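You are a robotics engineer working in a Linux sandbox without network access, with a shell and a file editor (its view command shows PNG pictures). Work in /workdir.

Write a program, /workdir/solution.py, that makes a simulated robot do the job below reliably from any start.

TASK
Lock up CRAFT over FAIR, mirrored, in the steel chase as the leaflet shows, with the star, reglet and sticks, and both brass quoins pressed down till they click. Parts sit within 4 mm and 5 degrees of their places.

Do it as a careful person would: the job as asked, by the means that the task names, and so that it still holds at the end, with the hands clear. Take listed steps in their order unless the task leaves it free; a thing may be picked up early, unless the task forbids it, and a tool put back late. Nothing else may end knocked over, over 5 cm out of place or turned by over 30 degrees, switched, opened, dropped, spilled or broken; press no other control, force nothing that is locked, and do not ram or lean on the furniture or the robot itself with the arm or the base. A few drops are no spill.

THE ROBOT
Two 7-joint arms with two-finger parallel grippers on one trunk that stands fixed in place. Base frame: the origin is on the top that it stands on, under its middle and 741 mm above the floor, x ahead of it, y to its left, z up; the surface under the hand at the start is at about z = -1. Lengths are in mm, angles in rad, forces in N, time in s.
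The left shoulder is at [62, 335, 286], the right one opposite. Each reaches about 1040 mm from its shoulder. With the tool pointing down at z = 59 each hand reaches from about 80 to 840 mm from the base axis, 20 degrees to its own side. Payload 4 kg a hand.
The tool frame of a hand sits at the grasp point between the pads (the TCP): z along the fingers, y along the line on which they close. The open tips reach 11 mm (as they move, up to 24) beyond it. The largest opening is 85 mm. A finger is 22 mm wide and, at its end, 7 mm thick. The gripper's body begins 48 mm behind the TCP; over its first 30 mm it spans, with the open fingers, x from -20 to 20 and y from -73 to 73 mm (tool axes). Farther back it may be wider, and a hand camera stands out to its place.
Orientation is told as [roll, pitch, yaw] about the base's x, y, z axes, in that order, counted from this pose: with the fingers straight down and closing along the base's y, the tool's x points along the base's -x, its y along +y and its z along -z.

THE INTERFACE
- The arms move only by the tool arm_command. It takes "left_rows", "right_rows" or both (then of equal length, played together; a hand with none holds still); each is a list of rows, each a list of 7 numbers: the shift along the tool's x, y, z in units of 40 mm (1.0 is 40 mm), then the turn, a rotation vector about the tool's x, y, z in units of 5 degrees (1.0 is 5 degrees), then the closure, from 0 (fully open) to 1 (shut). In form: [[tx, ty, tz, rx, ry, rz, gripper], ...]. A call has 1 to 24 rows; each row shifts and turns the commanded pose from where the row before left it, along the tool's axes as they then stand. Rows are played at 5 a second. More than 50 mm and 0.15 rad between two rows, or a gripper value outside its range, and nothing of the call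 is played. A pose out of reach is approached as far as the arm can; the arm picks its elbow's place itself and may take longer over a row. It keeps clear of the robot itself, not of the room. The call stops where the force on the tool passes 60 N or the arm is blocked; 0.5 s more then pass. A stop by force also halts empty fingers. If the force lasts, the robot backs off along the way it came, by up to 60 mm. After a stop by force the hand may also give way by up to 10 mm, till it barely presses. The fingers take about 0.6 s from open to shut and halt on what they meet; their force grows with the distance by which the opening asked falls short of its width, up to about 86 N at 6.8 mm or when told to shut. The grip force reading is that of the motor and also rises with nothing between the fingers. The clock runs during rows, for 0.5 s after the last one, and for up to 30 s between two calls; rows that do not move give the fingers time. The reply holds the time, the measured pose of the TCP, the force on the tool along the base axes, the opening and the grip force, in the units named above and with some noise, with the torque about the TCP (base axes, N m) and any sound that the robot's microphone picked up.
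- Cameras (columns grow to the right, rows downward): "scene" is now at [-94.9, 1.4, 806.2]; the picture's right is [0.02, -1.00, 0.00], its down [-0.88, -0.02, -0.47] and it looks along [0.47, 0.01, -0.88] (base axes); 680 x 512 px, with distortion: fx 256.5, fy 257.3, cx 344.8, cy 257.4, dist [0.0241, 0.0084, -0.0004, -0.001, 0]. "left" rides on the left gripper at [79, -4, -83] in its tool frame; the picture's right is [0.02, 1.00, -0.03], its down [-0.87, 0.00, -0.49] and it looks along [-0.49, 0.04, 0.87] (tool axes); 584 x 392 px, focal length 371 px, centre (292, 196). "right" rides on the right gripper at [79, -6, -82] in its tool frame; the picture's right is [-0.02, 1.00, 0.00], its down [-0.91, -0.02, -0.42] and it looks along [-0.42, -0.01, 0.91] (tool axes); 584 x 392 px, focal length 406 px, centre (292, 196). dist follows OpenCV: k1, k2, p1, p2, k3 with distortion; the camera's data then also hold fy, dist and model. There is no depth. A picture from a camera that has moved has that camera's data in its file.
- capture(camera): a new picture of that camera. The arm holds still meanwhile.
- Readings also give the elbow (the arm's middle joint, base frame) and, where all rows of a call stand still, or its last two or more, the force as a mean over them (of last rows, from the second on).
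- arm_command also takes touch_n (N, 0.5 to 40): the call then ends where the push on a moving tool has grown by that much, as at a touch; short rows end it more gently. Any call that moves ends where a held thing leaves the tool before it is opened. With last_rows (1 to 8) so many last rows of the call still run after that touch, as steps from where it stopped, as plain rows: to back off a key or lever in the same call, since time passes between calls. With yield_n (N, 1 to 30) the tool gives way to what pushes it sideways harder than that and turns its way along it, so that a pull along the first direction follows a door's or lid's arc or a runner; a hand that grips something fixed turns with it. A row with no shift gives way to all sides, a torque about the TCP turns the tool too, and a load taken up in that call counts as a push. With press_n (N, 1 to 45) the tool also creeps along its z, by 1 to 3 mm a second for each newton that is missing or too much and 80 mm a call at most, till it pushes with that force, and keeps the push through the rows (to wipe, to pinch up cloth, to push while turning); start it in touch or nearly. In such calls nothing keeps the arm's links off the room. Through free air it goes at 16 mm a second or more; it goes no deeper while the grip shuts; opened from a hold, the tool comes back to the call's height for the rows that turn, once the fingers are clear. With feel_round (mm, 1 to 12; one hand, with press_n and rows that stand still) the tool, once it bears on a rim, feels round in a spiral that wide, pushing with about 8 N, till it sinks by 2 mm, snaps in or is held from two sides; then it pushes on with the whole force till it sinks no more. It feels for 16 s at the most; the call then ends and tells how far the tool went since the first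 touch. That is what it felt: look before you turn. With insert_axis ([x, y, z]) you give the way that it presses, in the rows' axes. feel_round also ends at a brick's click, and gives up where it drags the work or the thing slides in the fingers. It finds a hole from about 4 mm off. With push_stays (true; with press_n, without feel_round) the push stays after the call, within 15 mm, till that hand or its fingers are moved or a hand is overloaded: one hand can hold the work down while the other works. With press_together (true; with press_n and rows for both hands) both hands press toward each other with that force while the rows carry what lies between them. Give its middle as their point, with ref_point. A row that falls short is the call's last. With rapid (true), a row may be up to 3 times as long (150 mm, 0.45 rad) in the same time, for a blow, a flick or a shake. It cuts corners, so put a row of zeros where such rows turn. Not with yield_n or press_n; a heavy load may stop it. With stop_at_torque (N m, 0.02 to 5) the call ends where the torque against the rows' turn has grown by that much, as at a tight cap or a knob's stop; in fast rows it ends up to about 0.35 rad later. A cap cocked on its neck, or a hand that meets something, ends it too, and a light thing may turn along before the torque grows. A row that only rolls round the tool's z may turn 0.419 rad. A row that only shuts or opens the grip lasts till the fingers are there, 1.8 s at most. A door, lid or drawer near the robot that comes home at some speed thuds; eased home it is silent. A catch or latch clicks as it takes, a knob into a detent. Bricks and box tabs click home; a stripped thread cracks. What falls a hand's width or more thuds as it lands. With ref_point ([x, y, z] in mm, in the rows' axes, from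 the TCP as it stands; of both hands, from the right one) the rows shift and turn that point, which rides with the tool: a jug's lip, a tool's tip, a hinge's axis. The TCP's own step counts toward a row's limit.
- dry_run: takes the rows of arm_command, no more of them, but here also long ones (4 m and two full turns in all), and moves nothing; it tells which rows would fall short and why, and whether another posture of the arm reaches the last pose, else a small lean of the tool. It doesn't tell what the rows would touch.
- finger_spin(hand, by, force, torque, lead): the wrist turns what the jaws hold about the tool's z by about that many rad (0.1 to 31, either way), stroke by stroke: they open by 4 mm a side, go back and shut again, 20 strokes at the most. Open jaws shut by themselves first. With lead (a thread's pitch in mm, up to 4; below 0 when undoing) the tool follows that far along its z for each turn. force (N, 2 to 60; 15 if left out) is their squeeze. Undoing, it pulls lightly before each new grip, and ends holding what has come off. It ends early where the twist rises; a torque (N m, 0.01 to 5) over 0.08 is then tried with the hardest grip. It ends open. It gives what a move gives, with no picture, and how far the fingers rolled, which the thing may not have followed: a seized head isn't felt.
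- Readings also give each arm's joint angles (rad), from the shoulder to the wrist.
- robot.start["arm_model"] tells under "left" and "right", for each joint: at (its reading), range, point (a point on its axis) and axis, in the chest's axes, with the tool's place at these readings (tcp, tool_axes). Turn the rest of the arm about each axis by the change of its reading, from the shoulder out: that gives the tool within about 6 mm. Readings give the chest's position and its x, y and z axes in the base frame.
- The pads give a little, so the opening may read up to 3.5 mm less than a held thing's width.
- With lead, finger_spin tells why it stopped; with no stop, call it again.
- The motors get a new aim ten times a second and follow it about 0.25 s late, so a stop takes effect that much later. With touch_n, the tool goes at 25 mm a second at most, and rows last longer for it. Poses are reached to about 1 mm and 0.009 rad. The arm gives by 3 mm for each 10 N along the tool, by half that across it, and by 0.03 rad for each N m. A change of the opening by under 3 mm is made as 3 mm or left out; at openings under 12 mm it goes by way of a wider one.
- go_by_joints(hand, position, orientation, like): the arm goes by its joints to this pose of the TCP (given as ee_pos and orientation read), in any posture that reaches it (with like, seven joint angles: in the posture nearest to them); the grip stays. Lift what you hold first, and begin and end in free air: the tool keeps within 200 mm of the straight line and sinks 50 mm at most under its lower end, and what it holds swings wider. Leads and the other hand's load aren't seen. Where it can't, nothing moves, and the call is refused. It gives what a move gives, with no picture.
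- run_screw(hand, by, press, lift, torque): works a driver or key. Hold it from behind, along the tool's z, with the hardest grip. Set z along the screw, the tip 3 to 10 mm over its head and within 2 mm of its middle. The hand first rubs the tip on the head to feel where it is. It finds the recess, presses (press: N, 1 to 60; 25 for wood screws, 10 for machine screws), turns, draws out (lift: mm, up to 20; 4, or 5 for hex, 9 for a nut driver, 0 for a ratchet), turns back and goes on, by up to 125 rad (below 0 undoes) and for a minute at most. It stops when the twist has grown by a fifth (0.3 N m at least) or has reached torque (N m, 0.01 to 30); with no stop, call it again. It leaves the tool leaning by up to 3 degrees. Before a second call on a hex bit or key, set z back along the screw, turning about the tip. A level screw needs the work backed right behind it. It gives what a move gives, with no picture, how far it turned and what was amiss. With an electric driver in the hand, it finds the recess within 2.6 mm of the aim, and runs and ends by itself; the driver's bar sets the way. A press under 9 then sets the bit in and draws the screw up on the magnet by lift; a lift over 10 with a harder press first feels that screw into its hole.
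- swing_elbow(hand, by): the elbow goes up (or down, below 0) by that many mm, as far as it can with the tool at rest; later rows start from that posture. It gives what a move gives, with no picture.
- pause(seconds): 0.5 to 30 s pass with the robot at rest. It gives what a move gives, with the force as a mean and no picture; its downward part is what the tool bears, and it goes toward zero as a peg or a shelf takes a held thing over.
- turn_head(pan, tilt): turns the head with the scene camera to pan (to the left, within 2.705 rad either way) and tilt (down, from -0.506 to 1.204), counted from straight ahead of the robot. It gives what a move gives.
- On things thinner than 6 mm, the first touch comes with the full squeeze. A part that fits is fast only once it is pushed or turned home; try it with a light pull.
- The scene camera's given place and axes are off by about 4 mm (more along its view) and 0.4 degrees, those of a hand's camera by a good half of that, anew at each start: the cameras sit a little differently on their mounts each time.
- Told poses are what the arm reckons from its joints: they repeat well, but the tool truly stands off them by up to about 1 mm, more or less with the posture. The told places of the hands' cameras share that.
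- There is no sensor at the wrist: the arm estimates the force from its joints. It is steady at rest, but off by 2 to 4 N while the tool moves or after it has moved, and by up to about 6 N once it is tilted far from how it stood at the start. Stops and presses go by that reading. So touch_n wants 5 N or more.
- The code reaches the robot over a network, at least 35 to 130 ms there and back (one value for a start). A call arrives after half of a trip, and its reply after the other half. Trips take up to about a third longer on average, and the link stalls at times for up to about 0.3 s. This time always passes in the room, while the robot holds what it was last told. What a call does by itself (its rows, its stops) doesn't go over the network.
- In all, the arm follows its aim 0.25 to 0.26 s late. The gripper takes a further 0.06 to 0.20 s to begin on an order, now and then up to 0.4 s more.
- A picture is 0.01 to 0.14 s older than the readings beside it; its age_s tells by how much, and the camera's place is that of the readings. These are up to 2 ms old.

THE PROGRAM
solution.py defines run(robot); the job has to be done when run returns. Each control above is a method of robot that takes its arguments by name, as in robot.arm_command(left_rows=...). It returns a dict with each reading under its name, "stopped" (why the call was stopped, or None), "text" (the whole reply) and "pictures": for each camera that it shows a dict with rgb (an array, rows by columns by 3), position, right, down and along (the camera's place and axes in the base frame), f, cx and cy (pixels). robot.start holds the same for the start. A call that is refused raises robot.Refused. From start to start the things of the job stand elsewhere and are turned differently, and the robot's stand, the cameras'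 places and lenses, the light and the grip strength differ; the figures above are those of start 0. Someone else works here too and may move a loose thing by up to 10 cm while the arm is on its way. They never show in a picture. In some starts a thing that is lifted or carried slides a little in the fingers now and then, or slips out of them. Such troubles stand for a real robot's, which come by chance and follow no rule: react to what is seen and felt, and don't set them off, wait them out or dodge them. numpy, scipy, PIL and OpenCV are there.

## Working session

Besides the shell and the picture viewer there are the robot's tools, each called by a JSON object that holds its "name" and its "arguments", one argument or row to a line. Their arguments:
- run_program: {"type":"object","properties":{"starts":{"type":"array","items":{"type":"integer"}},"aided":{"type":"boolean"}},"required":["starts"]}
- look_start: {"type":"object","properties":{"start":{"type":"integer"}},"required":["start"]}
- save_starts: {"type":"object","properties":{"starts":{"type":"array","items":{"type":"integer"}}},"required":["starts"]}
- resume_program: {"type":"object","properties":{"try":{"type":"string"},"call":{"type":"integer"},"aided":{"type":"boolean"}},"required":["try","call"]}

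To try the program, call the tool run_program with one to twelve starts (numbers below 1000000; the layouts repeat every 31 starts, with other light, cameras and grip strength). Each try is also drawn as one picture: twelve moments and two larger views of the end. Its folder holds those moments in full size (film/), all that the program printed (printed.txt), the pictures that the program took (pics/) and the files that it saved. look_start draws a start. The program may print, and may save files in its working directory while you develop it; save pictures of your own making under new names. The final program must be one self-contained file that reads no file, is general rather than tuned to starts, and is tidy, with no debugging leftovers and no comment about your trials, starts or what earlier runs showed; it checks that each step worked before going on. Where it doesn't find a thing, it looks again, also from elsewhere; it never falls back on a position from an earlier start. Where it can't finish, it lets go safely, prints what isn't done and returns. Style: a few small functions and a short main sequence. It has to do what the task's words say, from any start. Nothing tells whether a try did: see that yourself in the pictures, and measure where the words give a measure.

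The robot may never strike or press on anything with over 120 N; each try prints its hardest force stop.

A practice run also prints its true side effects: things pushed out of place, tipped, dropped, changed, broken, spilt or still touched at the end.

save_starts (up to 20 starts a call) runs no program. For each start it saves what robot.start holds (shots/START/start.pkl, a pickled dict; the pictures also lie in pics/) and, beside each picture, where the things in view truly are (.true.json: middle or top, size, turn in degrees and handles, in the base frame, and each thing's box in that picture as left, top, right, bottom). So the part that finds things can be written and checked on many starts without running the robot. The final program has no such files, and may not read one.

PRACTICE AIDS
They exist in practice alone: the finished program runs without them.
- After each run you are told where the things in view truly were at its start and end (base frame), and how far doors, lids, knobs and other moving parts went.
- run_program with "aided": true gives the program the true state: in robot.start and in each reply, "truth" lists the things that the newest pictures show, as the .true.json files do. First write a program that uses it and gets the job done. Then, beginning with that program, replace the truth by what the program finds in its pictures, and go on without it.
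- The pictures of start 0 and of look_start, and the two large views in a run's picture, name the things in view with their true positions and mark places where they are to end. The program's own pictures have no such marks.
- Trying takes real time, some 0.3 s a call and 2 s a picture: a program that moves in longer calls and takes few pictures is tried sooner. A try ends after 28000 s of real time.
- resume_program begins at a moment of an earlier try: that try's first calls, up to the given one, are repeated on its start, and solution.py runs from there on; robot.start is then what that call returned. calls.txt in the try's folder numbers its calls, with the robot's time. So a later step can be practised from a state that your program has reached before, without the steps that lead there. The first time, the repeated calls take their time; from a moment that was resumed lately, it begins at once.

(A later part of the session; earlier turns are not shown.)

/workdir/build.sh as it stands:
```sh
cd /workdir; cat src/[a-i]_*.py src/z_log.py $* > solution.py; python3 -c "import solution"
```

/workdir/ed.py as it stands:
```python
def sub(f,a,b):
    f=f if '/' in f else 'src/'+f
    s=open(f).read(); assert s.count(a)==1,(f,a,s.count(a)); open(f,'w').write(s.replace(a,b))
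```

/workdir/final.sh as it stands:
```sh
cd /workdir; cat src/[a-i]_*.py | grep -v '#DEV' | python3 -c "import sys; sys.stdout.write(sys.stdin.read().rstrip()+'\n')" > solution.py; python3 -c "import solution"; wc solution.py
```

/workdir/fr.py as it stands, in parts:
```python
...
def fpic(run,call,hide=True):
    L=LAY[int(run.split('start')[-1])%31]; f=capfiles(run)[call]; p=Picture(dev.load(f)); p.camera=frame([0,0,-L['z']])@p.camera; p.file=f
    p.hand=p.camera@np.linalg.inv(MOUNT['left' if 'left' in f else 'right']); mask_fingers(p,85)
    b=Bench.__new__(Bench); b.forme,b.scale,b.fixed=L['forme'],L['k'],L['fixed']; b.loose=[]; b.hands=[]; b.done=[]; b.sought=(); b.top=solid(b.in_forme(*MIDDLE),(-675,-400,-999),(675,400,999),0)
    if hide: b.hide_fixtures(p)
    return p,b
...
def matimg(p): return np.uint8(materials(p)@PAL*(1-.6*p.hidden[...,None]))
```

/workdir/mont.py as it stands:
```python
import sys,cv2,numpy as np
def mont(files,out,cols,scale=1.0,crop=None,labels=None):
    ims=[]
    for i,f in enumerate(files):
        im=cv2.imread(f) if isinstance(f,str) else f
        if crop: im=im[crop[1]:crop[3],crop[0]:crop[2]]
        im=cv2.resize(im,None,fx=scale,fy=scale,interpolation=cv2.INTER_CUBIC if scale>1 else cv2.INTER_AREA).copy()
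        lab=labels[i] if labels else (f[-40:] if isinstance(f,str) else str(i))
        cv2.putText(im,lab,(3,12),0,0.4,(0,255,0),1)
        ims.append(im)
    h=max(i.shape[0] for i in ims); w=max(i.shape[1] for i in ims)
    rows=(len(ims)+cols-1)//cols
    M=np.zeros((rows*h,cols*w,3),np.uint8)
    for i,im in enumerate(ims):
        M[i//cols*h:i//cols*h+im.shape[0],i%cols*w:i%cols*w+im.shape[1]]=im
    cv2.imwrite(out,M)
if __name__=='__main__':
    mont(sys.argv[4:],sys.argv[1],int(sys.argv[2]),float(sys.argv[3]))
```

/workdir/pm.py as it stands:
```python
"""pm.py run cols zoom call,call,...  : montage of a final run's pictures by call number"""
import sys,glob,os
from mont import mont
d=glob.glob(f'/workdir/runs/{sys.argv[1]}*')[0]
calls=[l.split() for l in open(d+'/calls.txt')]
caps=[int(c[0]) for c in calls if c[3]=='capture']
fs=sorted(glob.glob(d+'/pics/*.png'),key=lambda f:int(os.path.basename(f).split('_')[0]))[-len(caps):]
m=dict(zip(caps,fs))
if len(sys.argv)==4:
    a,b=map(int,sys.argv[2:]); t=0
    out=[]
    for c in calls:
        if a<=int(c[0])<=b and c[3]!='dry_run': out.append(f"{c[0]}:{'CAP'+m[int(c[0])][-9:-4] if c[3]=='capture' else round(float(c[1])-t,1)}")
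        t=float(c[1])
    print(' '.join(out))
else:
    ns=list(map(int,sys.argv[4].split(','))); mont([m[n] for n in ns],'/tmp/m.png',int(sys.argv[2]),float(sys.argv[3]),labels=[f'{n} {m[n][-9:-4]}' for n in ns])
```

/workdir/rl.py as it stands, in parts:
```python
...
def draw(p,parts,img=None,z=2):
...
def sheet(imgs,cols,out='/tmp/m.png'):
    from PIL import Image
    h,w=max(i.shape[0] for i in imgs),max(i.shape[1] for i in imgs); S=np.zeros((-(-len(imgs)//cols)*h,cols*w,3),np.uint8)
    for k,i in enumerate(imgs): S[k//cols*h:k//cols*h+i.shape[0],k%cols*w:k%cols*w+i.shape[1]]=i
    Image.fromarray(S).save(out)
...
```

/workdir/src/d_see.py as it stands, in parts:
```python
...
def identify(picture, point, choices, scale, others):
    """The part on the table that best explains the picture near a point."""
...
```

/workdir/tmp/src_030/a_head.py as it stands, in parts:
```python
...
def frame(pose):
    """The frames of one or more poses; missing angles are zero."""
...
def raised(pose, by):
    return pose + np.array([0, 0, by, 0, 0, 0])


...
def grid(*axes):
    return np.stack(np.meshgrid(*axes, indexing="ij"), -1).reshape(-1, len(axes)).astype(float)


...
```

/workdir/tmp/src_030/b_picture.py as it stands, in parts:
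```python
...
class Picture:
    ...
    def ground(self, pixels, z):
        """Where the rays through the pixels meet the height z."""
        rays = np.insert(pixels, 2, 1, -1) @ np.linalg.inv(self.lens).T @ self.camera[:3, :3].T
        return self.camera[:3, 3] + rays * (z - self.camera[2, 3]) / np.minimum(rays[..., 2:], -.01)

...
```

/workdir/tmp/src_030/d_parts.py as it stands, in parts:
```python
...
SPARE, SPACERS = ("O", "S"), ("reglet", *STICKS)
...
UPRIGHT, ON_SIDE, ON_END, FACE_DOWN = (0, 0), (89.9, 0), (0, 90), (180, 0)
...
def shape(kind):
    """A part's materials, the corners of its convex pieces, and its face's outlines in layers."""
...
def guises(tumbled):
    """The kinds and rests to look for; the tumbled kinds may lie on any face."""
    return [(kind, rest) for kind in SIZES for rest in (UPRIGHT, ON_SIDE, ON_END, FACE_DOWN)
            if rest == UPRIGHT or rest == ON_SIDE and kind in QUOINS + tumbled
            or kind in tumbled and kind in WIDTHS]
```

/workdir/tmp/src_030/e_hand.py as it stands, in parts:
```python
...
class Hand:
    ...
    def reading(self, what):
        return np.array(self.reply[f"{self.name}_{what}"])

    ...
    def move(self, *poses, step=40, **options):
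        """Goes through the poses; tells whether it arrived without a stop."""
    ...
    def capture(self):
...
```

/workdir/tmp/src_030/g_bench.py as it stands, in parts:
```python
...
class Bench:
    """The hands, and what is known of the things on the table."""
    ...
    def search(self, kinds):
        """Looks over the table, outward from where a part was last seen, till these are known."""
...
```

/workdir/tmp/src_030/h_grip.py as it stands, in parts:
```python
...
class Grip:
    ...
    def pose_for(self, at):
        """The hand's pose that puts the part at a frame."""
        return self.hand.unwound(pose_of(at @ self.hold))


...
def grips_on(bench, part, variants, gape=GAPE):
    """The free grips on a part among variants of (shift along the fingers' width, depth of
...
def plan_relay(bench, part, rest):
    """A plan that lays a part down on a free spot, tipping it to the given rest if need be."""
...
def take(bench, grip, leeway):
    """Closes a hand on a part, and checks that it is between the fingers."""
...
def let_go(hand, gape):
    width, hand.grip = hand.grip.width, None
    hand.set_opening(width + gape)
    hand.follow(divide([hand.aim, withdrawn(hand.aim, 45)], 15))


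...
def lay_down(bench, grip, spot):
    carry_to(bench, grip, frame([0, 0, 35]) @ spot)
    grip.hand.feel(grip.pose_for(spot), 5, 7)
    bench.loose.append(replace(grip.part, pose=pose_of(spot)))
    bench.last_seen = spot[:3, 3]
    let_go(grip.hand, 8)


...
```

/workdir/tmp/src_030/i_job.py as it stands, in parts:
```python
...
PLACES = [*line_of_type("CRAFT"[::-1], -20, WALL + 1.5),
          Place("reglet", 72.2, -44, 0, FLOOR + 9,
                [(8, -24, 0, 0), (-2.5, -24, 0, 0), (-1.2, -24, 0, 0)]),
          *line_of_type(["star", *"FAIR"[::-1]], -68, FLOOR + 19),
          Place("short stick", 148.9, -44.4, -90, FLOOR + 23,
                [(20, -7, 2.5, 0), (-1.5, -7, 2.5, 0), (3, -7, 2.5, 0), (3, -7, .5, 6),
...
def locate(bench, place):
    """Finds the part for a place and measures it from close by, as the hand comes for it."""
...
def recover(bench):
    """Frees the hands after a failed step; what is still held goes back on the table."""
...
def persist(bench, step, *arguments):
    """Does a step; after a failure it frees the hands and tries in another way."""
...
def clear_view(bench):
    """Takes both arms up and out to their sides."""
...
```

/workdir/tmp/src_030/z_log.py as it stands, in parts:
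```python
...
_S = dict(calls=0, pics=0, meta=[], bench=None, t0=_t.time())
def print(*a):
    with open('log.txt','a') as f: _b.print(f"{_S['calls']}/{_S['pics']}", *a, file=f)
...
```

{"name": "run_program", "arguments": {
  "starts": [403,407,409,411,414,417]
}}

```text
start 403: the program ran to its end; ended at 990 s after 577 calls; force stops 0; side effects: none; picture: runs/038_start403/film.png
truly, at the start (base frame, mm): letter c type block middle [299.0, -204.0, 10.0], turned 114.0 degrees; letter r type block middle [405.0, 383.0, 10.0], turned 50.0 degrees; letter a type block middle [174.0, -251.0, 10.0], turned -5.0 degrees; letter f type block middle [331.0, -304.0, 10.0], turned 42.0 degrees; letter t type block middle [340.0, 287.0, 10.0], turned 140.0 degrees; letter f type block middle [261.0, 349.0, 10.0], turned -54.0 degrees; letter a type block middle [146.0, 157.0, 10.0], turned -76.0 degrees; letter i type block middle [431.0, -419.0, 10.0], turned 150.0 degrees; letter r type block middle [218.0, 251.0, 10.0], turned 94.0 degrees; star type block middle [351.0, -399.0, 10.0], turned 4.0 degrees; thin red reglet middle [500.0, 324.0, 6.0], turned -122.0 degrees; short spacing stick middle [395.0, 129.0, 6.0], turned 4.0 degrees; long spacing stick middle [457.0, 37.0, 6.0], turned -115.0 degrees; short quoin middle [147.0, -135.0, 6.0], turned -164.0 degrees; long quoin middle [558.0, -349.0, 6.0], turned 159.0 degrees; poster leaflet middle [606.0, -47.0, 140.0], turned -98.0 degrees
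truly, at the end (base frame, mm): letter c type block middle [359.0, -93.0, 13.0], turned -97.0 degrees; letter r type block middle [320.0, -14.0, 13.0], turned -97.0 degrees; letter a type block middle [314.0, -60.0, 13.0], turned -97.0 degrees; letter f type block middle [370.0, -3.0, 13.0], turned -97.0 degrees; letter t type block middle [373.0, 23.0, 13.0], turned -97.0 degrees; letter f type block middle [311.0, -89.0, 13.0], turned -97.0 degrees; letter a type block middle [367.0, -32.0, 13.0], turned -97.0 degrees; letter i type block middle [317.0, -36.0, 13.0], turned -97.0 degrees; letter r type block middle [363.0, -64.0, 13.0], turned -97.0 degrees; star type block middle [324.0, 22.0, 13.0], turned 83.0 degrees; thin red reglet middle [342.0, -33.0, 10.0], turned -97.0 degrees; short spacing stick middle [332.0, -112.0, 10.0], turned -7.0 degrees; long spacing stick middle [290.0, -34.0, 10.0], turned -97.0 degrees; short quoin middle [330.0, -126.0, 13.0], turned -97.0 degrees; long quoin middle [276.0, -25.0, 13.0], turned -97.0 degrees; letter s type block middle [423.0, -340.0, 20.0], turned -69.0 degrees
A step has failed: the R has left the fingers.
The forme is locked up: both quoins have clicked.

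start 407: the program ran to its end; ended at 1692 s after 952 calls; force stops 0; side effects: none; picture: runs/038_start407/film.png
truly, at the start (base frame, mm): letter c type block middle [701.0, -10.0, 5.0], turned -49.0 degrees; letter r type block middle [982.0, -43.0, 5.0], turned 88.0 degrees; letter a type block middle [84.0, -167.0, 5.0], turned 116.0 degrees; letter f type block middle [717.0, -257.0, 5.0], turned -141.0 degrees; letter t type block middle [159.0, -154.0, 5.0], turned -136.0 degrees; letter f type block middle [304.0, 139.0, 5.0], turned 176.0 degrees; letter a type block middle [198.0, 216.0, 5.0], turned 3.0 degrees; letter i type block middle [709.0, 40.0, 5.0], turned 103.0 degrees; letter r type block middle [364.0, 136.0, 5.0], turned 139.0 degrees; star type block middle [219.0, -15.0, 5.0], turned 73.0 degrees; thin red reglet middle [792.0, -236.0, 2.0], turned 86.0 degrees; short spacing stick middle [149.0, 72.0, 2.0], turned 35.0 degrees; long spacing stick middle [519.0, -184.0, 2.0], turned 3.0 degrees; short quoin middle [892.0, -69.0, 2.0], turned -81.0 degrees; long quoin middle [779.0, 98.0, 2.0], turned 29.0 degrees; poster leaflet middle [456.0, -334.0, 125.0], turned 172.0 degrees
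truly, at the end (base frame, mm): letter c type block middle [459.0, -84.0, 9.0], turned 174.0 degrees; letter r type block middle [538.0, -43.0, 9.0], turned 174.0 degrees; letter a type block middle [492.0, -38.0, 9.0], turned 174.0 degrees; letter f type block middle [549.0, -93.0, 9.0], turned 174.0 degrees; letter t type block middle [575.0, -96.0, 9.0], turned 174.0 degrees; letter f type block middle [463.0, -35.0, 9.0], turned 174.0 degrees; letter a type block middle [520.0, -90.0, 9.0], turned 174.0 degrees; letter i type block middle [515.0, -41.0, 9.0], turned 174.0 degrees; letter r type block middle [488.0, -87.0, 9.0], turned 174.0 degrees; star type block middle [573.0, -47.0, 9.0], turned -6.0 degrees; thin red reglet middle [518.0, -66.0, 6.0], turned -6.0 degrees; short spacing stick middle [440.0, -57.0, 6.0], turned 84.0 degrees; long spacing stick middle [518.0, -14.0, 6.0], turned -7.0 degrees; short quoin middle [425.0, -55.0, 9.0], turned 174.0 degrees; long quoin middle [525.0, 0.0, 9.0], turned -6.0 degrees; poster leaflet middle [456.0, -334.0, 125.0], turned 172.0 degrees
A step has failed: the reglet is not between the fingers.
A step has failed: the short quoin has left the fingers.
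A step has failed: the long quoin has left the fingers.
A step has failed: the long quoin has left the fingers.
A step has failed: the long quoin is not between the fingers.
A step has failed: the long quoin has left the fingers.
A step has failed: the long quoin is not between the fingers.
The forme is locked up: both quoins have clicked.

start 409: the program ran to its end; ended at 908 s after 533 calls; force stops 0; side effects: none; picture: runs/038_start409/film.png
truly, at the start (base frame, mm): letter c type block middle [212.0, -35.0, 3.0], turned 86.0 degrees; letter r type block middle [148.0, -236.0, 3.0], turned 141.0 degrees; letter a type block middle [669.0, 13.0, 3.0], turned 179.0 degrees; letter f type block middle [257.0, 30.0, 3.0], turned 111.0 degrees; letter t type block middle [350.0, 147.0, 3.0], turned 109.0 degrees; letter f type block middle [646.0, 236.0, 3.0], turned -41.0 degrees; letter a type block middle [302.0, -146.0, 3.0], turned -176.0 degrees; letter i type block middle [228.0, 108.0, 3.0], turned -42.0 degrees; letter r type block middle [627.0, -42.0, 3.0], turned -169.0 degrees; star type block middle [738.0, 205.0, 3.0], turned 69.0 degrees; thin red reglet middle [587.0, -131.0, -1.0], turned -180.0 degrees; short spacing stick middle [155.0, 84.0, -1.0], turned -84.0 degrees; long spacing stick middle [898.0, 50.0, -1.0], turned 92.0 degrees; short quoin middle [782.0, 17.0, -1.0], turned 34.0 degrees; long quoin middle [808.0, -130.0, -1.0], turned -9.0 degrees; poster leaflet middle [484.0, -291.0, 116.0], turned -179.0 degrees
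truly, at the end (base frame, mm): letter c type block middle [426.0, -38.0, 7.0], turned -179.0 degrees; letter r type block middle [502.0, 14.0, 7.0], turned -179.0 degrees; letter a type block middle [490.0, -36.0, 7.0], turned -179.0 degrees; letter f type block middle [424.0, 12.0, 7.0], turned -179.0 degrees; letter t type block middle [547.0, -35.0, 7.0], turned -179.0 degrees; letter f type block middle [520.0, -35.0, 7.0], turned -179.0 degrees; letter a type block middle [454.0, 13.0, 7.0], turned -179.0 degrees; letter i type block middle [478.0, 14.0, 7.0], turned 1.0 degrees; letter r type block middle [457.0, -37.0, 7.0], turned -179.0 degrees; star type block middle [539.0, 15.0, 7.0], turned 91.0 degrees; thin red reglet middle [485.0, -11.0, 3.0], turned -179.0 degrees; short spacing stick middle [403.0, -13.0, 3.0], turned -89.0 degrees; long spacing stick middle [477.0, 41.0, 3.0], turned -179.0 degrees; short quoin middle [388.0, -13.0, 6.0], turned 2.0 degrees; long quoin middle [483.0, 57.0, 6.0], turned -179.0 degrees; poster leaflet middle [484.0, -291.0, 116.0], turned -179.0 degrees
The forme is locked up: both quoins have clicked.

start 411: the program ran to its end; ended at 979 s after 579 calls; force stops 0; side effects: none; picture: runs/038_start411/film.png
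truly, at the start (base frame, mm): letter c type block middle [414.0, 266.0, 3.0], turned -153.0 degrees; letter r type block middle [171.0, 28.0, 3.0], turned 133.0 degrees; letter f type block middle [249.0, 303.0, 3.0], turned -157.0 degrees; letter t type block middle [348.0, -173.0, 3.0], turned 15.0 degrees; letter f type block middle [119.0, -185.0, 3.0], turned -86.0 degrees; letter a type block middle [272.0, -142.0, 3.0], turned -3.0 degrees; letter i type block middle [424.0, -98.0, 3.0], turned 155.0 degrees; letter r type block middle [320.0, 267.0, 3.0], turned -13.0 degrees; star type block middle [148.0, 210.0, 3.0], turned 140.0 degrees; thin red reglet middle [459.0, 57.0, -1.0], turned 105.0 degrees; short spacing stick middle [238.0, -305.0, -1.0], turned 176.0 degrees; long spacing stick middle [265.0, 358.0, -1.0], turned 6.0 degrees; short quoin middle [493.0, -214.0, -1.0], turned -45.0 degrees; long quoin middle [324.0, 576.0, -1.0], turned -42.0 degrees; steel chase middle [311.0, 84.0, 1.0], turned -90.0 degrees; poster leaflet middle [604.0, 90.0, 121.0], turned -90.0 degrees
truly, at the end (base frame, mm): letter c type block middle [352.0, 35.0, 7.0], turned -90.0 degrees; letter r type block middle [298.0, 117.0, 7.0], turned -90.0 degrees; letter a type block middle [298.0, 65.0, 7.0], turned -90.0 degrees; letter f type block middle [352.0, 136.0, 7.0], turned -90.0 degrees; letter t type block middle [352.0, 165.0, 7.0], turned -90.0 degrees; letter f type block middle [298.0, 33.0, 7.0], turned -90.0 degrees; letter a type block middle [352.0, 103.0, 7.0], turned -90.0 degrees; letter i type block middle [298.0, 92.0, 7.0], turned -90.0 degrees; letter r type block middle [352.0, 68.0, 7.0], turned -90.0 degrees; star type block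 middle [298.0, 157.0, 7.0], turned -180.0 degrees; thin red reglet middle [325.0, 98.0, 3.0], turned 90.0 degrees; short spacing stick middle [325.0, 10.0, 3.0], turned 180.0 degrees; long spacing stick middle [268.0, 91.0, 3.0], turned 90.0 degrees; short quoin middle [324.0, -6.0, 7.0], turned -91.0 degrees; long quoin middle [251.0, 98.0, 7.0], turned 90.0 degrees; letter o type block middle [453.0, 332.0, 3.0], turned -84.0 degrees
A step has failed: the T is not between the fingers.
The forme is locked up: both quoins have clicked.

start 414: the program ran to its end; ended at 1339 s after 735 calls; force stops 0; side effects: none; picture: runs/038_start414/film.png
truly, at the start (base frame, mm): letter c type block middle [328.0, -394.0, 5.0], turned 133.0 degrees; letter r type block middle [156.0, -292.0, 5.0], turned -122.0 degrees; letter a type block middle [633.0, -155.0, 5.0], turned -90.0 degrees; letter f type block middle [300.0, -83.0, 5.0], turned -176.0 degrees; letter t type block middle [233.0, 341.0, 5.0], turned 50.0 degrees; letter f type block middle [287.0, -227.0, 5.0], turned -52.0 degrees; letter a type block middle [128.0, 2.0, 5.0], turned -148.0 degrees; letter i type block middle [440.0, 166.0, 5.0], turned 3.0 degrees; star type block middle [342.0, 473.0, 5.0], turned -22.0 degrees; thin red reglet middle [185.0, 399.0, 1.0], turned 0.0 degrees; short spacing stick middle [487.0, -195.0, 1.0], turned 37.0 degrees; long spacing stick middle [452.0, 3.0, 1.0], turned -90.0 degrees; short quoin middle [422.0, 528.0, 1.0], turned -20.0 degrees; long quoin middle [310.0, 260.0, 1.0], turned -163.0 degrees; letter o type block middle [408.0, 326.0, 14.0], turned -63.0 degrees; poster leaflet middle [609.0, 191.0, 129.0], turned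 -89.0 degrees
truly, at the end (base frame, mm): letter c type block middle [350.0, 46.0, 9.0], turned -93.0 degrees; letter r type block middle [303.0, 127.0, 9.0], turned -93.0 degrees; letter a type block middle [300.0, 78.0, 9.0], turned -93.0 degrees; letter f type block middle [355.0, 143.0, 9.0], turned -93.0 degrees; letter t type block middle [357.0, 170.0, 9.0], turned -93.0 degrees; letter f type block middle [299.0, 47.0, 9.0], turned -93.0 degrees; letter a type block middle [354.0, 112.0, 9.0], turned -93.0 degrees; letter i type block middle [302.0, 103.0, 9.0], turned -93.0 degrees; letter r type block middle [352.0, 78.0, 9.0], turned -93.0 degrees; star type block middle [305.0, 165.0, 9.0], turned -3.0 degrees; thin red reglet middle [328.0, 108.0, 5.0], turned -93.0 degrees; short spacing stick middle [323.0, 25.0, 5.0], turned -3.0 degrees; long spacing stick middle [273.0, 104.0, 5.0], turned -93.0 degrees; short quoin middle [322.0, 9.0, 9.0], turned -93.0 degrees; long quoin middle [258.0, 112.0, 9.0], turned 87.0 degrees; letter o type block middle [408.0, 326.0, 14.0], turned -63.0 degrees
A step has failed: the I is not in its place.
A step has failed: the I cannot be taken out of the chase.
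A step has failed: the I cannot be taken out of the chase.
A step has failed: the I cannot be taken out of the chase.
The forme is locked up: both quoins have clicked.

start 417: the program ran to its end; ended at 841 s after 528 calls; force stops 0; side effects: none; picture: runs/038_start417/film.png
truly, at the start (base frame, mm): letter c type block middle [596.0, -322.0, 10.0], turned -36.0 degrees; letter r type block middle [126.0, 214.0, 10.0], turned 98.0 degrees; letter a type block middle [256.0, -360.0, 10.0], turned 142.0 degrees; letter f type block middle [445.0, 144.0, 10.0], turned -13.0 degrees; letter t type block middle [422.0, -210.0, 10.0], turned 166.0 degrees; letter f type block middle [604.0, -413.0, 10.0], turned -95.0 degrees; letter a type block middle [167.0, -39.0, 10.0], turned -79.0 degrees; letter i type block middle [172.0, -177.0, 10.0], turned 45.0 degrees; letter r type block middle [191.0, 301.0, 10.0], turned 153.0 degrees; star type block middle [469.0, 62.0, 10.0], turned -25.0 degrees; thin red reglet middle [515.0, -199.0, 6.0], turned -89.0 degrees; short spacing stick middle [381.0, -299.0, 6.0], turned -89.0 degrees; long spacing stick middle [379.0, 324.0, 6.0], turned -129.0 degrees; short quoin middle [354.0, 187.0, 6.0], turned -154.0 degrees; long quoin middle [522.0, 377.0, 6.0], turned 120.0 degrees; letter o type block middle [454.0, 258.0, 10.0], turned -64.0 degrees
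truly, at the end (base frame, mm): letter c type block middle [380.0, -83.0, 14.0], turned -85.0 degrees; letter r type block middle [377.0, -54.0, 14.0], turned -85.0 degrees; letter a type block middle [329.0, -60.0, 14.0], turned -85.0 degrees; letter f type block middle [371.0, 8.0, 14.0], turned -85.0 degrees; letter t type block middle [369.0, 34.0, 14.0], turned -85.0 degrees; letter f type block middle [331.0, -90.0, 14.0], turned -85.0 degrees; letter a type block middle [374.0, -21.0, 14.0], turned -85.0 degrees; letter i type block middle [326.0, -37.0, 14.0], turned 95.0 degrees; letter r type block middle [324.0, -14.0, 14.0], turned -85.0 degrees; star type block middle [321.0, 22.0, 14.0], turned 5.0 degrees; thin red reglet middle [350.0, -28.0, 10.0], turned -85.0 degrees; short spacing stick middle [356.0, -108.0, 10.0], turned -175.0 degrees; long spacing stick middle [298.0, -40.0, 10.0], turned -85.0 degrees; short quoin middle [358.0, -122.0, 13.0], turned -84.0 degrees; long quoin middle [284.0, -35.0, 13.0], turned -85.0 degrees; letter s type block middle [486.0, -329.0, 21.0], turned -110.0 degrees
The forme is locked up: both quoins have clicked.
```

```bash
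cd /workdir; cp solution.py tmp/solution_038.py; rm -rf tmp/src_038; cp -r src tmp/src_038; python3 pm.py 038_start414 330 520 | tr ' ' '\n' | grep CAP | tr '\n' ' ' | sed 's/:CAP_left/l/g; s/:CAPright/r/g'; echo; python3 pm.py 038_start407 640 952 | sed 's/:CAP_left/:L/g; s/:CAPright/:R/g' | tr ' ' '\n' | grep ':[LR]' | tr '\n' ' '
```

```text
337l 347l 351l 360l 370l 377l 380l 383l 386l 389l 392l 395l 404l 407l 410l 413l 416l 419l 422l 429l 433l 436l 439l 442l 445l 448l 455l 459l 462l 465l 468l 471l 474l 495r 499r 508r 518r 
662:R 665:R 668:R 671:R 674:R 677:R 680:R 683:R 691:L 710:R 713:R 716:R 719:R 722:R 725:R 728:R 736:L 744:L 763:R 766:R 769:R 772:R 775:R 778:R 781:R 790:L 812:R 815:R 818:R 821:R 824:R 827:R 830:R 838:L 846:R 865:R 868:R 871:R 874:R 877:R 880:R 883:R 892:R 924:L 933:L 
```

```bash
cd /workdir && python3 pm.py 038_start414 4 .75 347,351,360,370,386,429,474,499 && cp /tmp/m.png /tmp/m1.png && python3 pm.py 038_start407 4 .6 691,736,744,790,838,846,892,924 && python3 -c "
from rl import *
from PIL import Image
a,b=[np.array(Image.open(f).convert('RGB')) for f in('/tmp/m1.png','/tmp/m.png')]; S=np.zeros((a.shape[0]+b.shape[0],a.shape[1],3),np.uint8); S[:len(a)]=a; S[len(a):,:b.shape[1]]=b; Image.fromarray(S).save('/tmp/m.png')"; python3 pm.py 038_start407 686 712;  python3 pm.py 038_start407 744 764; python3 pm.py 038_start414 345 380
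```

```text
686:1.2 690:5.0 691:CAP_left 694:5.0 697:5.6 698:1.4 699:2.5 700:1.8 701:1.3 702:1.6 703:1.4 705:5.4 706:1.4 708:5.6 709:2.6 710:CAPright 712:3.6
744:CAP_left 747:5.4 748:1.4 751:5.5 752:1.6 753:2.6 754:1.8 755:2.0 756:1.6 758:5.4 759:1.6 761:5.5 762:2.2 763:CAPright
346:2.7 347:CAP_left 350:2.2 351:CAP_left 354:1.4 355:2.6 356:1.7 357:1.4 359:3.5 360:CAP_left 361:1.7 362:1.8 363:1.5 364:1.6 365:1.1 366:1.6 367:1.5 369:2.7 370:CAP_left 372:5.4 373:0.8 375:5.4 376:0.9 377:CAP_left 379:4.5 380:CAP_left
```

View /tmp/m.png

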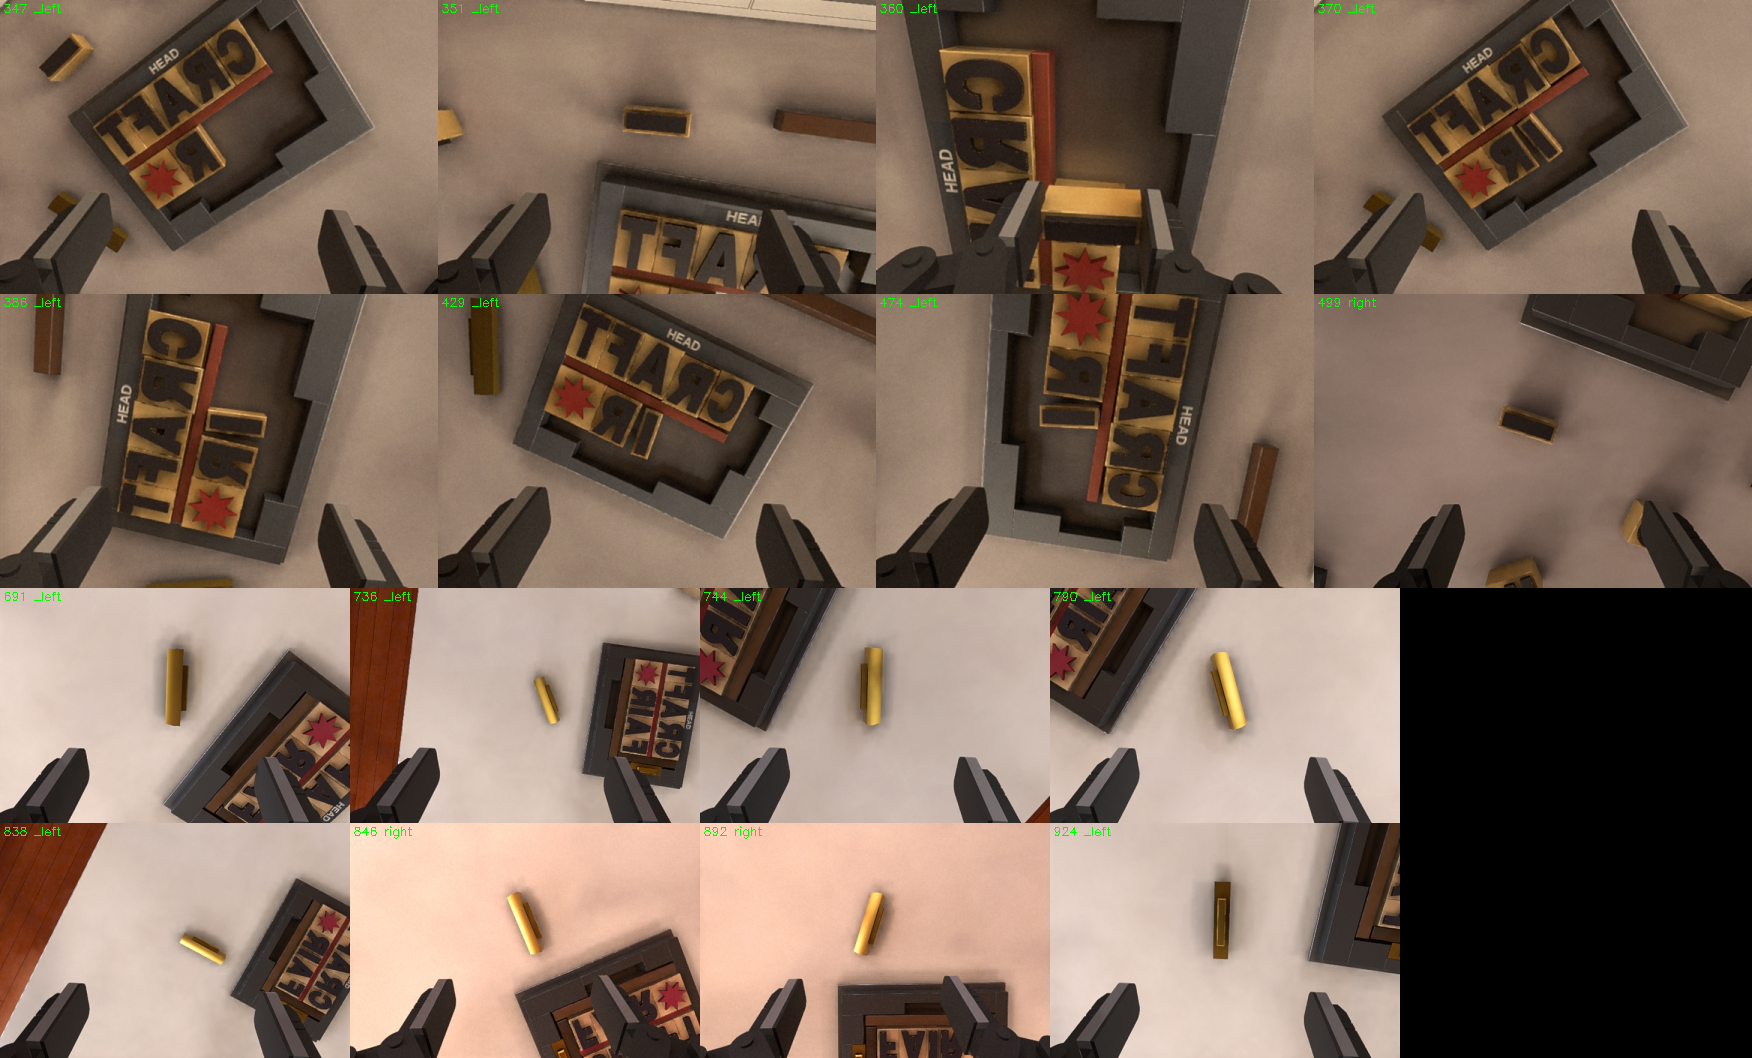

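```bash
cd /workdir && cat > t51.py <<'E'
from fr import *
sys.path.insert(0,'tmp'); import solution_030 as old
imgs=[]
for c in (691,744,790,846,892):
    p,b=fpic('038_start407',c); pt=p.ground(np.array([292,165.]),10)
    for M in(old,rl):
        q=M.identify(p,pt,guises(('long quoin',)),b.scale,[]); print(c,q.kind,q.pose.round(1),round(q.score),getattr(q,'second',''),q.sure)
    imgs+=[draw(p,[q],z=2.5)[200:620,560:900],cv2.resize(matimg(p),None,fx=2.5,fy=2.5)[200:620,560:900]]
sheet(imgs[::2]+imgs[1::2],5)
E
python3 t51.py; python3 pm.py 038_start407 790 812;  python3 pm.py 038_start407 846 865; python3 pm.py 038_start407 892 925;python3 pm.py 038_start407 615 662
```

```text
691 long quoin [534.7  97.    7.6  26.5  89.9   0. ] 201  True
691 long quoin [534.7  97.    7.6  26.5  89.9   0. ] 210 146 True
744 long quoin [527.3 103.3   7.6  23.   89.9   0. ] 171  True
744 long quoin [526.7 102.7   7.6  23.5  89.9   0. ] 190 147 True
790 long quoin [525.9 110.4   7.6  41.5  89.9   0. ] 159  True
790 long quoin [526.5 109.8   7.6  40.5  89.9   0. ] 165 131 True
846 long quoin [461.5 113.3   7.6  85.5  89.9   0. ] 123  True
846 long quoin [460.9 112.7   7.6  84.5  89.9   0. ] 134 109 True
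892 long quoin [453.5 113.7   7.6  66.5  89.9   0. ] 137  True
892 long quoin [454.1 113.7   7.6  67.5  89.9   0. ] 147 125 True
790:CAP_left 793:5.4 794:1.8 797:6.1 798:1.8 799:2.5 800:1.8 801:1.4 803:5.4 804:2.0 805:1.6 806:1.4 808:5.0 810:5.6 811:2.2 812:CAPright
846:CAPright 849:5.5 850:3.8 853:5.6 854:5.3 855:2.6 856:1.8 857:2.4 858:1.6 860:5.4 861:4.4 863:5.4 864:2.2 865:CAPright
892:CAPright 895:5.4 896:3.6 899:5.4 900:3.5 901:2.6 902:1.8 903:1.3 905:5.6 907:4.6 908:2.5 909:1.8 910:1.8 911:1.4 913:7.2 914:4.6 915:1.0 917:2.2 918:2.1 919:1.7 920:1.3 923:1.8 924:CAP_left
615:1.6 631:1.8 632:CAP_left 648:1.6 649:2.5 650:1.8 651:1.1 652:1.8 653:1.6 655:5.4 656:1.0 657:19.7 658:1.2 660:5.7 661:2.6 662:CAPright
```

View /tmp/m.png

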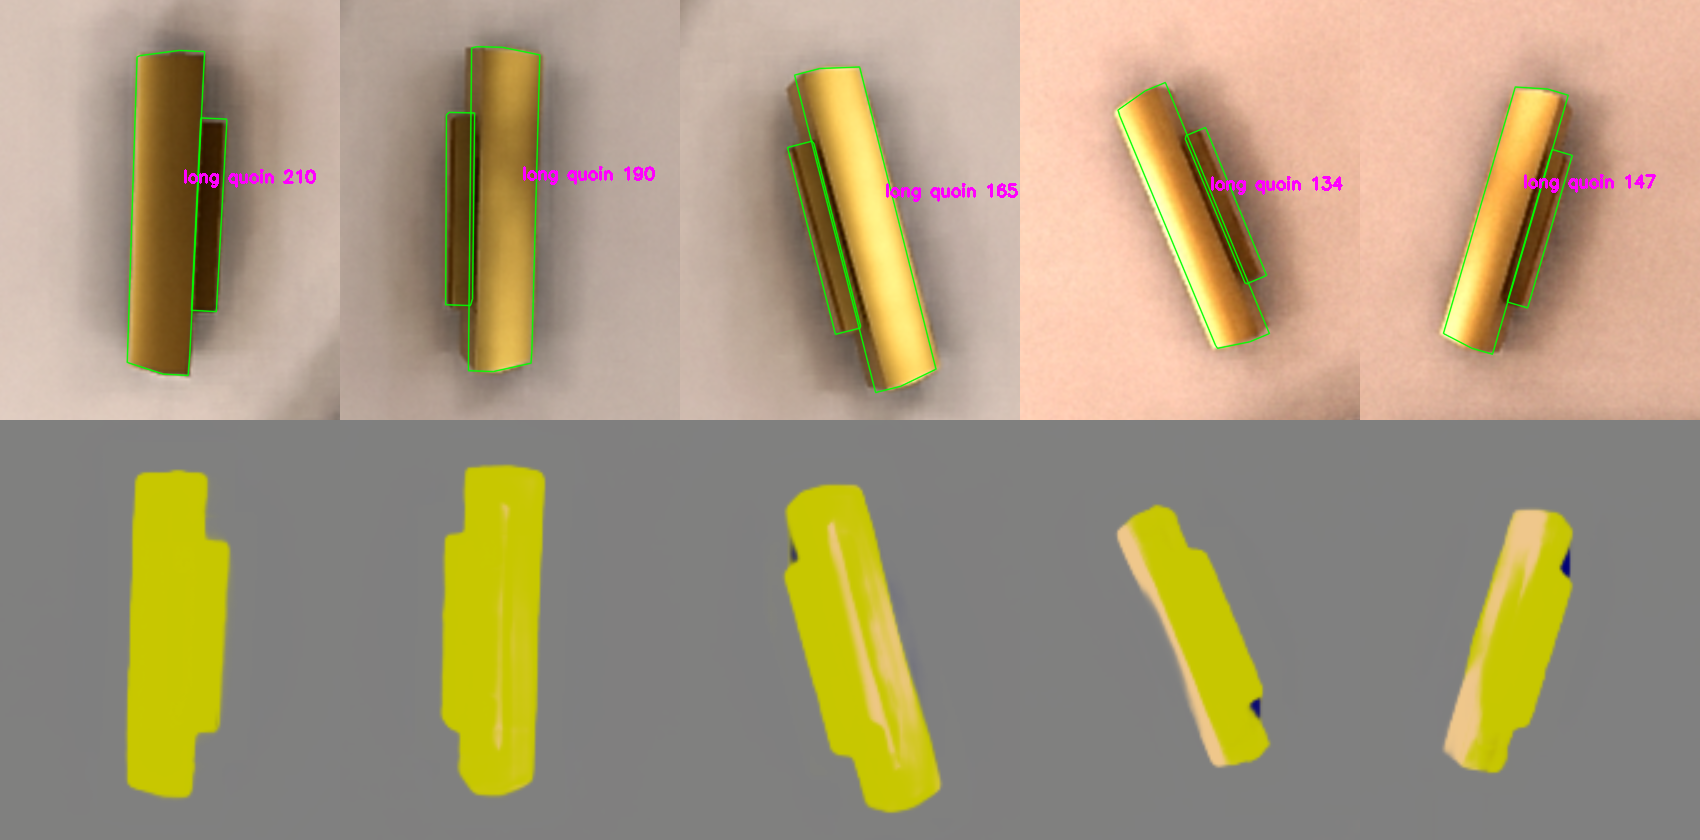

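```bash
cd /workdir && cat > solution.py <<'E'
def run(robot):
    def say(r): print(r["left_ee_pos"], r["left_orientation"], r["left_finger_gap"], r["left_grip_force"], r["left_wrist_force"])
    say(robot.start); robot.capture(camera="left")
    for gap, dz in ((12, 0), (33, 0)):
        say(robot.arm_command(left_rows=[[0,0,dz,0,0,0,1-gap/85]]*4)); robot.capture(camera="left")
E
```

```text
(no output)
```

{"name": "resume_program", "arguments": {
  "try": "038_start407",
  "call": 753
}}

```text
start 407: the program ran to its end; ended at 1233 s after 5 calls; force stops 0; side effects: the hand isn't clear of fm quoin foot; picture: runs/039_start407/film.png
truly, at the start (base frame, mm): letter c type block middle [701.0, -10.0, 5.0], turned -49.0 degrees; letter r type block middle [982.0, -43.0, 5.0], turned 88.0 degrees; letter a type block middle [84.0, -167.0, 5.0], turned 116.0 degrees; letter f type block middle [717.0, -257.0, 5.0], turned -141.0 degrees; letter t type block middle [159.0, -154.0, 5.0], turned -136.0 degrees; letter f type block middle [304.0, 139.0, 5.0], turned 176.0 degrees; letter a type block middle [198.0, 216.0, 5.0], turned 3.0 degrees; letter i type block middle [709.0, 40.0, 5.0], turned 103.0 degrees; letter r type block middle [364.0, 136.0, 5.0], turned 139.0 degrees; star type block middle [219.0, -15.0, 5.0], turned 73.0 degrees; thin red reglet middle [792.0, -236.0, 2.0], turned 86.0 degrees; short spacing stick middle [149.0, 72.0, 2.0], turned 35.0 degrees; long spacing stick middle [519.0, -184.0, 2.0], turned 3.0 degrees; short quoin middle [892.0, -69.0, 2.0], turned -81.0 degrees; long quoin middle [779.0, 98.0, 2.0], turned 29.0 degrees; poster leaflet middle [456.0, -334.0, 125.0], turned 172.0 degrees
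truly, at the end (base frame, mm): letter c type block middle [457.0, -83.0, 9.0], turned 174.0 degrees; letter r type block middle [536.0, -43.0, 9.0], turned 174.0 degrees; letter a type block middle [490.0, -38.0, 9.0], turned 174.0 degrees; letter f type block middle [548.0, -93.0, 9.0], turned 174.0 degrees; letter t type block middle [573.0, -95.0, 9.0], turned 174.0 degrees; letter f type block middle [461.0, -35.0, 9.0], turned 174.0 degrees; letter a type block middle [519.0, -90.0, 9.0], turned 174.0 degrees; letter i type block middle [514.0, -40.0, 9.0], turned 174.0 degrees; letter r type block middle [487.0, -86.0, 9.0], turned 174.0 degrees; star type block middle [572.0, -47.0, 9.0], turned -6.0 degrees; thin red reglet middle [517.0, -65.0, 6.0], turned -6.0 degrees; short spacing stick middle [438.0, -56.0, 6.0], turned 84.0 degrees; long spacing stick middle [516.0, -12.0, 6.0], turned -6.0 degrees; short quoin middle [424.0, -55.0, 9.0], turned 174.0 degrees; long quoin middle [538.0, 92.0, 2.0], turned 27.0 degrees; steel chase middle [506.0, -51.0, 4.0], turned 174.0 degrees
[500.9, 135.0, 24.3] [-0.002, -0.255, 0.436] 32.8 0.0 [1.6, 0.0, 1.3]
[500.9, 134.3, 24.6] [-0.002, -0.255, 0.436] 12.0 0.1 [1.7, 0.1, 1.1]
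[500.9, 134.3, 24.6] [-0.002, -0.255, 0.436] 32.8 0.1 [1.8, 0.0, 1.0]
```

```bash
cd /workdir && sh final.sh && cmp solution.py tmp/solution_038.py; python3 -c "
from rl import *
fs=sorted(glob.glob('runs/039_start407/pics/*left.png'),key=lambda f:int(os.path.basename(f).split('_')[0]))[-4:]; print(fs); mont(fs,'/tmp/m.png',4,.7)"
```

```text
 1659 11007 80938 solution.py
['runs/039_start407/pics/809_left.png', 'runs/039_start407/pics/811_left.png', 'runs/039_start407/pics/813_left.png']
```

View /tmp/m.png

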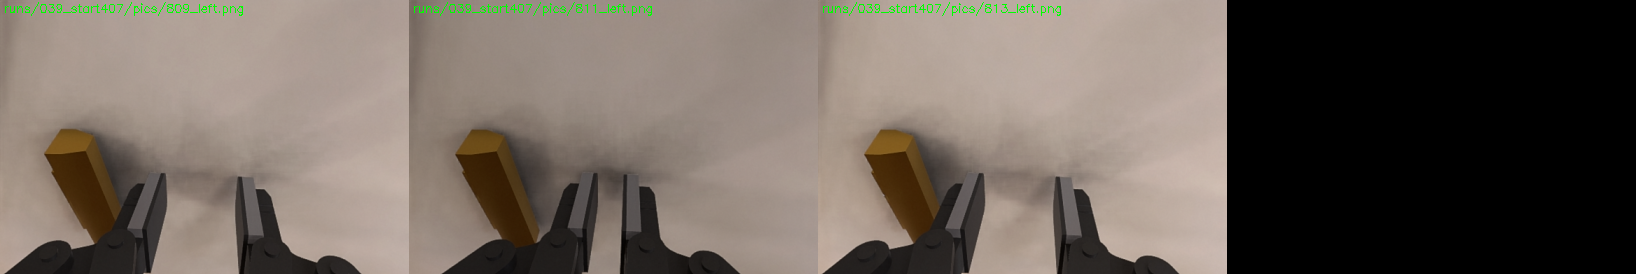

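```bash
cd /workdir && cat > tmp/z_q.py <<'E'
def _tr():
    for t in _S['truth'] or []:
        if 'long quoin' in str(t): print('   TRUE', {k:v for k,v in t.items() if k not in('box','name')})
def _run(robot):
    global SQUEEZE
    bench = Bench(robot)
    clear_view(bench)
    persist(bench, find_fixtures)
    for hand in bench.hands:
        persist(bench, calibrate, hand)
    bench.search([place.kind for place in PLACES] + ["spare"] * len(SPARE))
    for depth,SQUEEZE in [(10,9),(10,9),(10,9),(13,9),(10,4),(6,9),(13,4)]*3:
        try:
            part=locate(bench,PLACES[-1]); _tr()
            grip=min(grips_on(bench, part, grid([-20], [depth], [0], [-15 if depth<12 else 0])),key=lambda g:g.cost+5*(g.hand.name=='right')); hand=grip.hand
            print('TRY',depth,SQUEEZE,part.pose)
            take(bench,grip,20); hand.capture(); _tr(); hand.grip=None
            hand.move(raised(hand.aim,45),step=15); print('   lifted',hand.reading('finger_gap'),hand.reading('grip_force')); hand.capture(); _tr()
            hand.move(raised(grip.pose,3),step=15,touch_n=10); hand.grip=grip; let_go(hand,14)
            bench.loose.append(part)
        except (Trouble,ValueError) as t:
            print('FAIL',t); recover(bench)
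E
sh build.sh tmp/z_q.py
```

```text
(no output)
```

{"name": "run_program", "arguments": {
  "starts": [407],
  "aided": true
}}

```text
start 407: the program ran to its end; ended at 984 s after 432 calls; force stops 0; side effects: none; picture: runs/040_start407/film.png
truly, at the start (base frame, mm): letter c type block middle [701.0, -10.0, 5.0], turned -49.0 degrees; letter r type block middle [982.0, -43.0, 5.0], turned 88.0 degrees; letter a type block middle [84.0, -167.0, 5.0], turned 116.0 degrees; letter f type block middle [717.0, -257.0, 5.0], turned -141.0 degrees; letter t type block middle [159.0, -154.0, 5.0], turned -136.0 degrees; letter f type block middle [304.0, 139.0, 5.0], turned 176.0 degrees; letter a type block middle [198.0, 216.0, 5.0], turned 3.0 degrees; letter i type block middle [709.0, 40.0, 5.0], turned 103.0 degrees; letter r type block middle [364.0, 136.0, 5.0], turned 139.0 degrees; star type block middle [219.0, -15.0, 5.0], turned 73.0 degrees; thin red reglet middle [792.0, -236.0, 2.0], turned 86.0 degrees; short spacing stick middle [149.0, 72.0, 2.0], turned 35.0 degrees; long spacing stick middle [519.0, -184.0, 2.0], turned 3.0 degrees; short quoin middle [892.0, -69.0, 2.0], turned -81.0 degrees; long quoin middle [779.0, 98.0, 2.0], turned 29.0 degrees; poster leaflet middle [456.0, -334.0, 125.0], turned 172.0 degrees
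truly, at the end (base frame, mm): letter c type block middle [701.0, -10.0, 5.0], turned -49.0 degrees; letter r type block middle [982.0, -43.0, 5.0], turned 88.0 degrees; letter a type block middle [84.0, -167.0, 5.0], turned 116.0 degrees; letter f type block middle [717.0, -257.0, 5.0], turned -141.0 degrees; letter t type block middle [159.0, -154.0, 5.0], turned -136.0 degrees; letter f type block middle [304.0, 139.0, 5.0], turned 176.0 degrees; letter a type block middle [198.0, 216.0, 5.0], turned 3.0 degrees; letter i type block middle [709.0, 40.0, 5.0], turned 103.0 degrees; letter r type block middle [364.0, 136.0, 5.0], turned 139.0 degrees; star type block middle [219.0, -15.0, 5.0], turned 73.0 degrees; thin red reglet middle [792.0, -236.0, 2.0], turned 86.0 degrees; short spacing stick middle [149.0, 72.0, 2.0], turned 35.0 degrees; long spacing stick middle [519.0, -184.0, 2.0], turned 3.0 degrees; short quoin middle [892.0, -69.0, 2.0], turned -81.0 degrees; long quoin middle [780.0, 106.0, 2.0], turned 30.0 degrees; poster leaflet middle [456.0, -334.0, 125.0], turned 172.0 degrees
```

```bash
cd /workdir && sh final.sh; grep -m2 TRUE runs/040_start407/log.txt | cut -c1-300; grep 'TRY\| gap\|lifted\|FAIL\|CRASH' runs/040_start407/log.txt | awk '/TRY/{printf "\n%s %s,%s ",$1,$3,$4} / gap/{printf "gap %s/%s F%s ",$3,$4,$5} /lifted/{printf "lift %s F%s",$3,$4} /FAIL/{printf "%s",$0}'
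```

```text
 1659 11007 80938 solution.py
99/19    TRUE {'centre': [779.0, 98.0, 2.0], 'size': [76.0, 15.0, 21.0], 'yaw': 29.0, 'tilt': 90, 'foot_top_z': [-6.0, 10.0]}
104/20    TRUE {'centre': [779.0, 99.0, 2.0], 'size': [76.0, 15.0, 21.0], 'yaw': 29.0, 'tilt': 90, 'foot_top_z': [-6.0, 10.0]}

99/19 10,9 gap 21.1/21.1 F73.9 lift 21.1 F74.0
118/22 10,9 gap 21.1/21.1 F76.4 lift 21.1 F75.7
137/25 10,9 gap 21.1/21.1 F89.1 lift 21.1 F88.9156/28 FAIL min() iterable argument is empty
165/29 10,4 gap 22.4/21.1 F54.2 lift 22.4 F54.8
184/32 6,9 gap 21.1/21.1 F89.3 lift 21.1 F89.6203/35 FAIL min() iterable argument is empty
212/36 10,9 gap 21.1/21.1 F77.0 lift 21.1 F76.8
231/39 10,9 gap 21.1/21.1 F77.3 lift 21.1 F77.0
250/42 10,9 gap 21.1/21.1 F89.6 lift 21.1 F89.8269/45 FAIL min() iterable argument is empty
278/46 10,4 gap 21.1/21.1 F53.0 lift 21.1 F52.8
297/49 6,9 gap 21.1/21.1 F76.7 lift 21.1 F76.7316/52 FAIL min() iterable argument is empty
325/53 10,9 gap 21.1/21.1 F77.9 lift 21.1 F77.4
344/56 10,9 gap 21.1/21.1 F88.9 lift 21.1 F89.6
363/59 10,9 gap 21.1/21.1 F73.6 lift 21.1 F73.2382/62 FAIL min() iterable argument is empty
391/63 10,4 gap 21.1/21.1 F51.9 lift 21.1 F52.6
410/66 6,9 gap 21.1/21.1 F76.4 lift 21.1 F76.5429/69 FAIL min() iterable argument is empty
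```

```bash
cd /workdir && python3 - <<'E'
from ed import sub
sub('./tmp/z_q.py',"[(10,9),(10,9),(10,9),(13,9),(10,4),(6,9),(13,4)]*3","[(10,9),(10,9),(6,9),(10,3),(11.5,9)]*5")
sub('./tmp/z_q.py',"depth<12","depth<11")
sub('./tmp/z_q.py',"hand.move(raised(grip.pose,3),step=15,touch_n=10); hand.grip=grip; let_go(hand,14)","tp=grip.pose_for(frame([0,0,8])@frame(part.pose)@frame([0,0,0,0,-24])); hand.move(raised(tp,20)); hand.move(tp,step=15,touch_n=10); hand.grip=grip; let_go(hand,14)")
sub('./tmp/z_q.py',"    for depth,S","    part=locate(bench,PLACES[-1]); (g,t),=plan_relay(bench,part,ON_SIDE); take(bench,g,5); lay_down(bench,g,t)\n    for depth,S")
E
sh build.sh tmp/z_q.py
```

```text
(no output)
```

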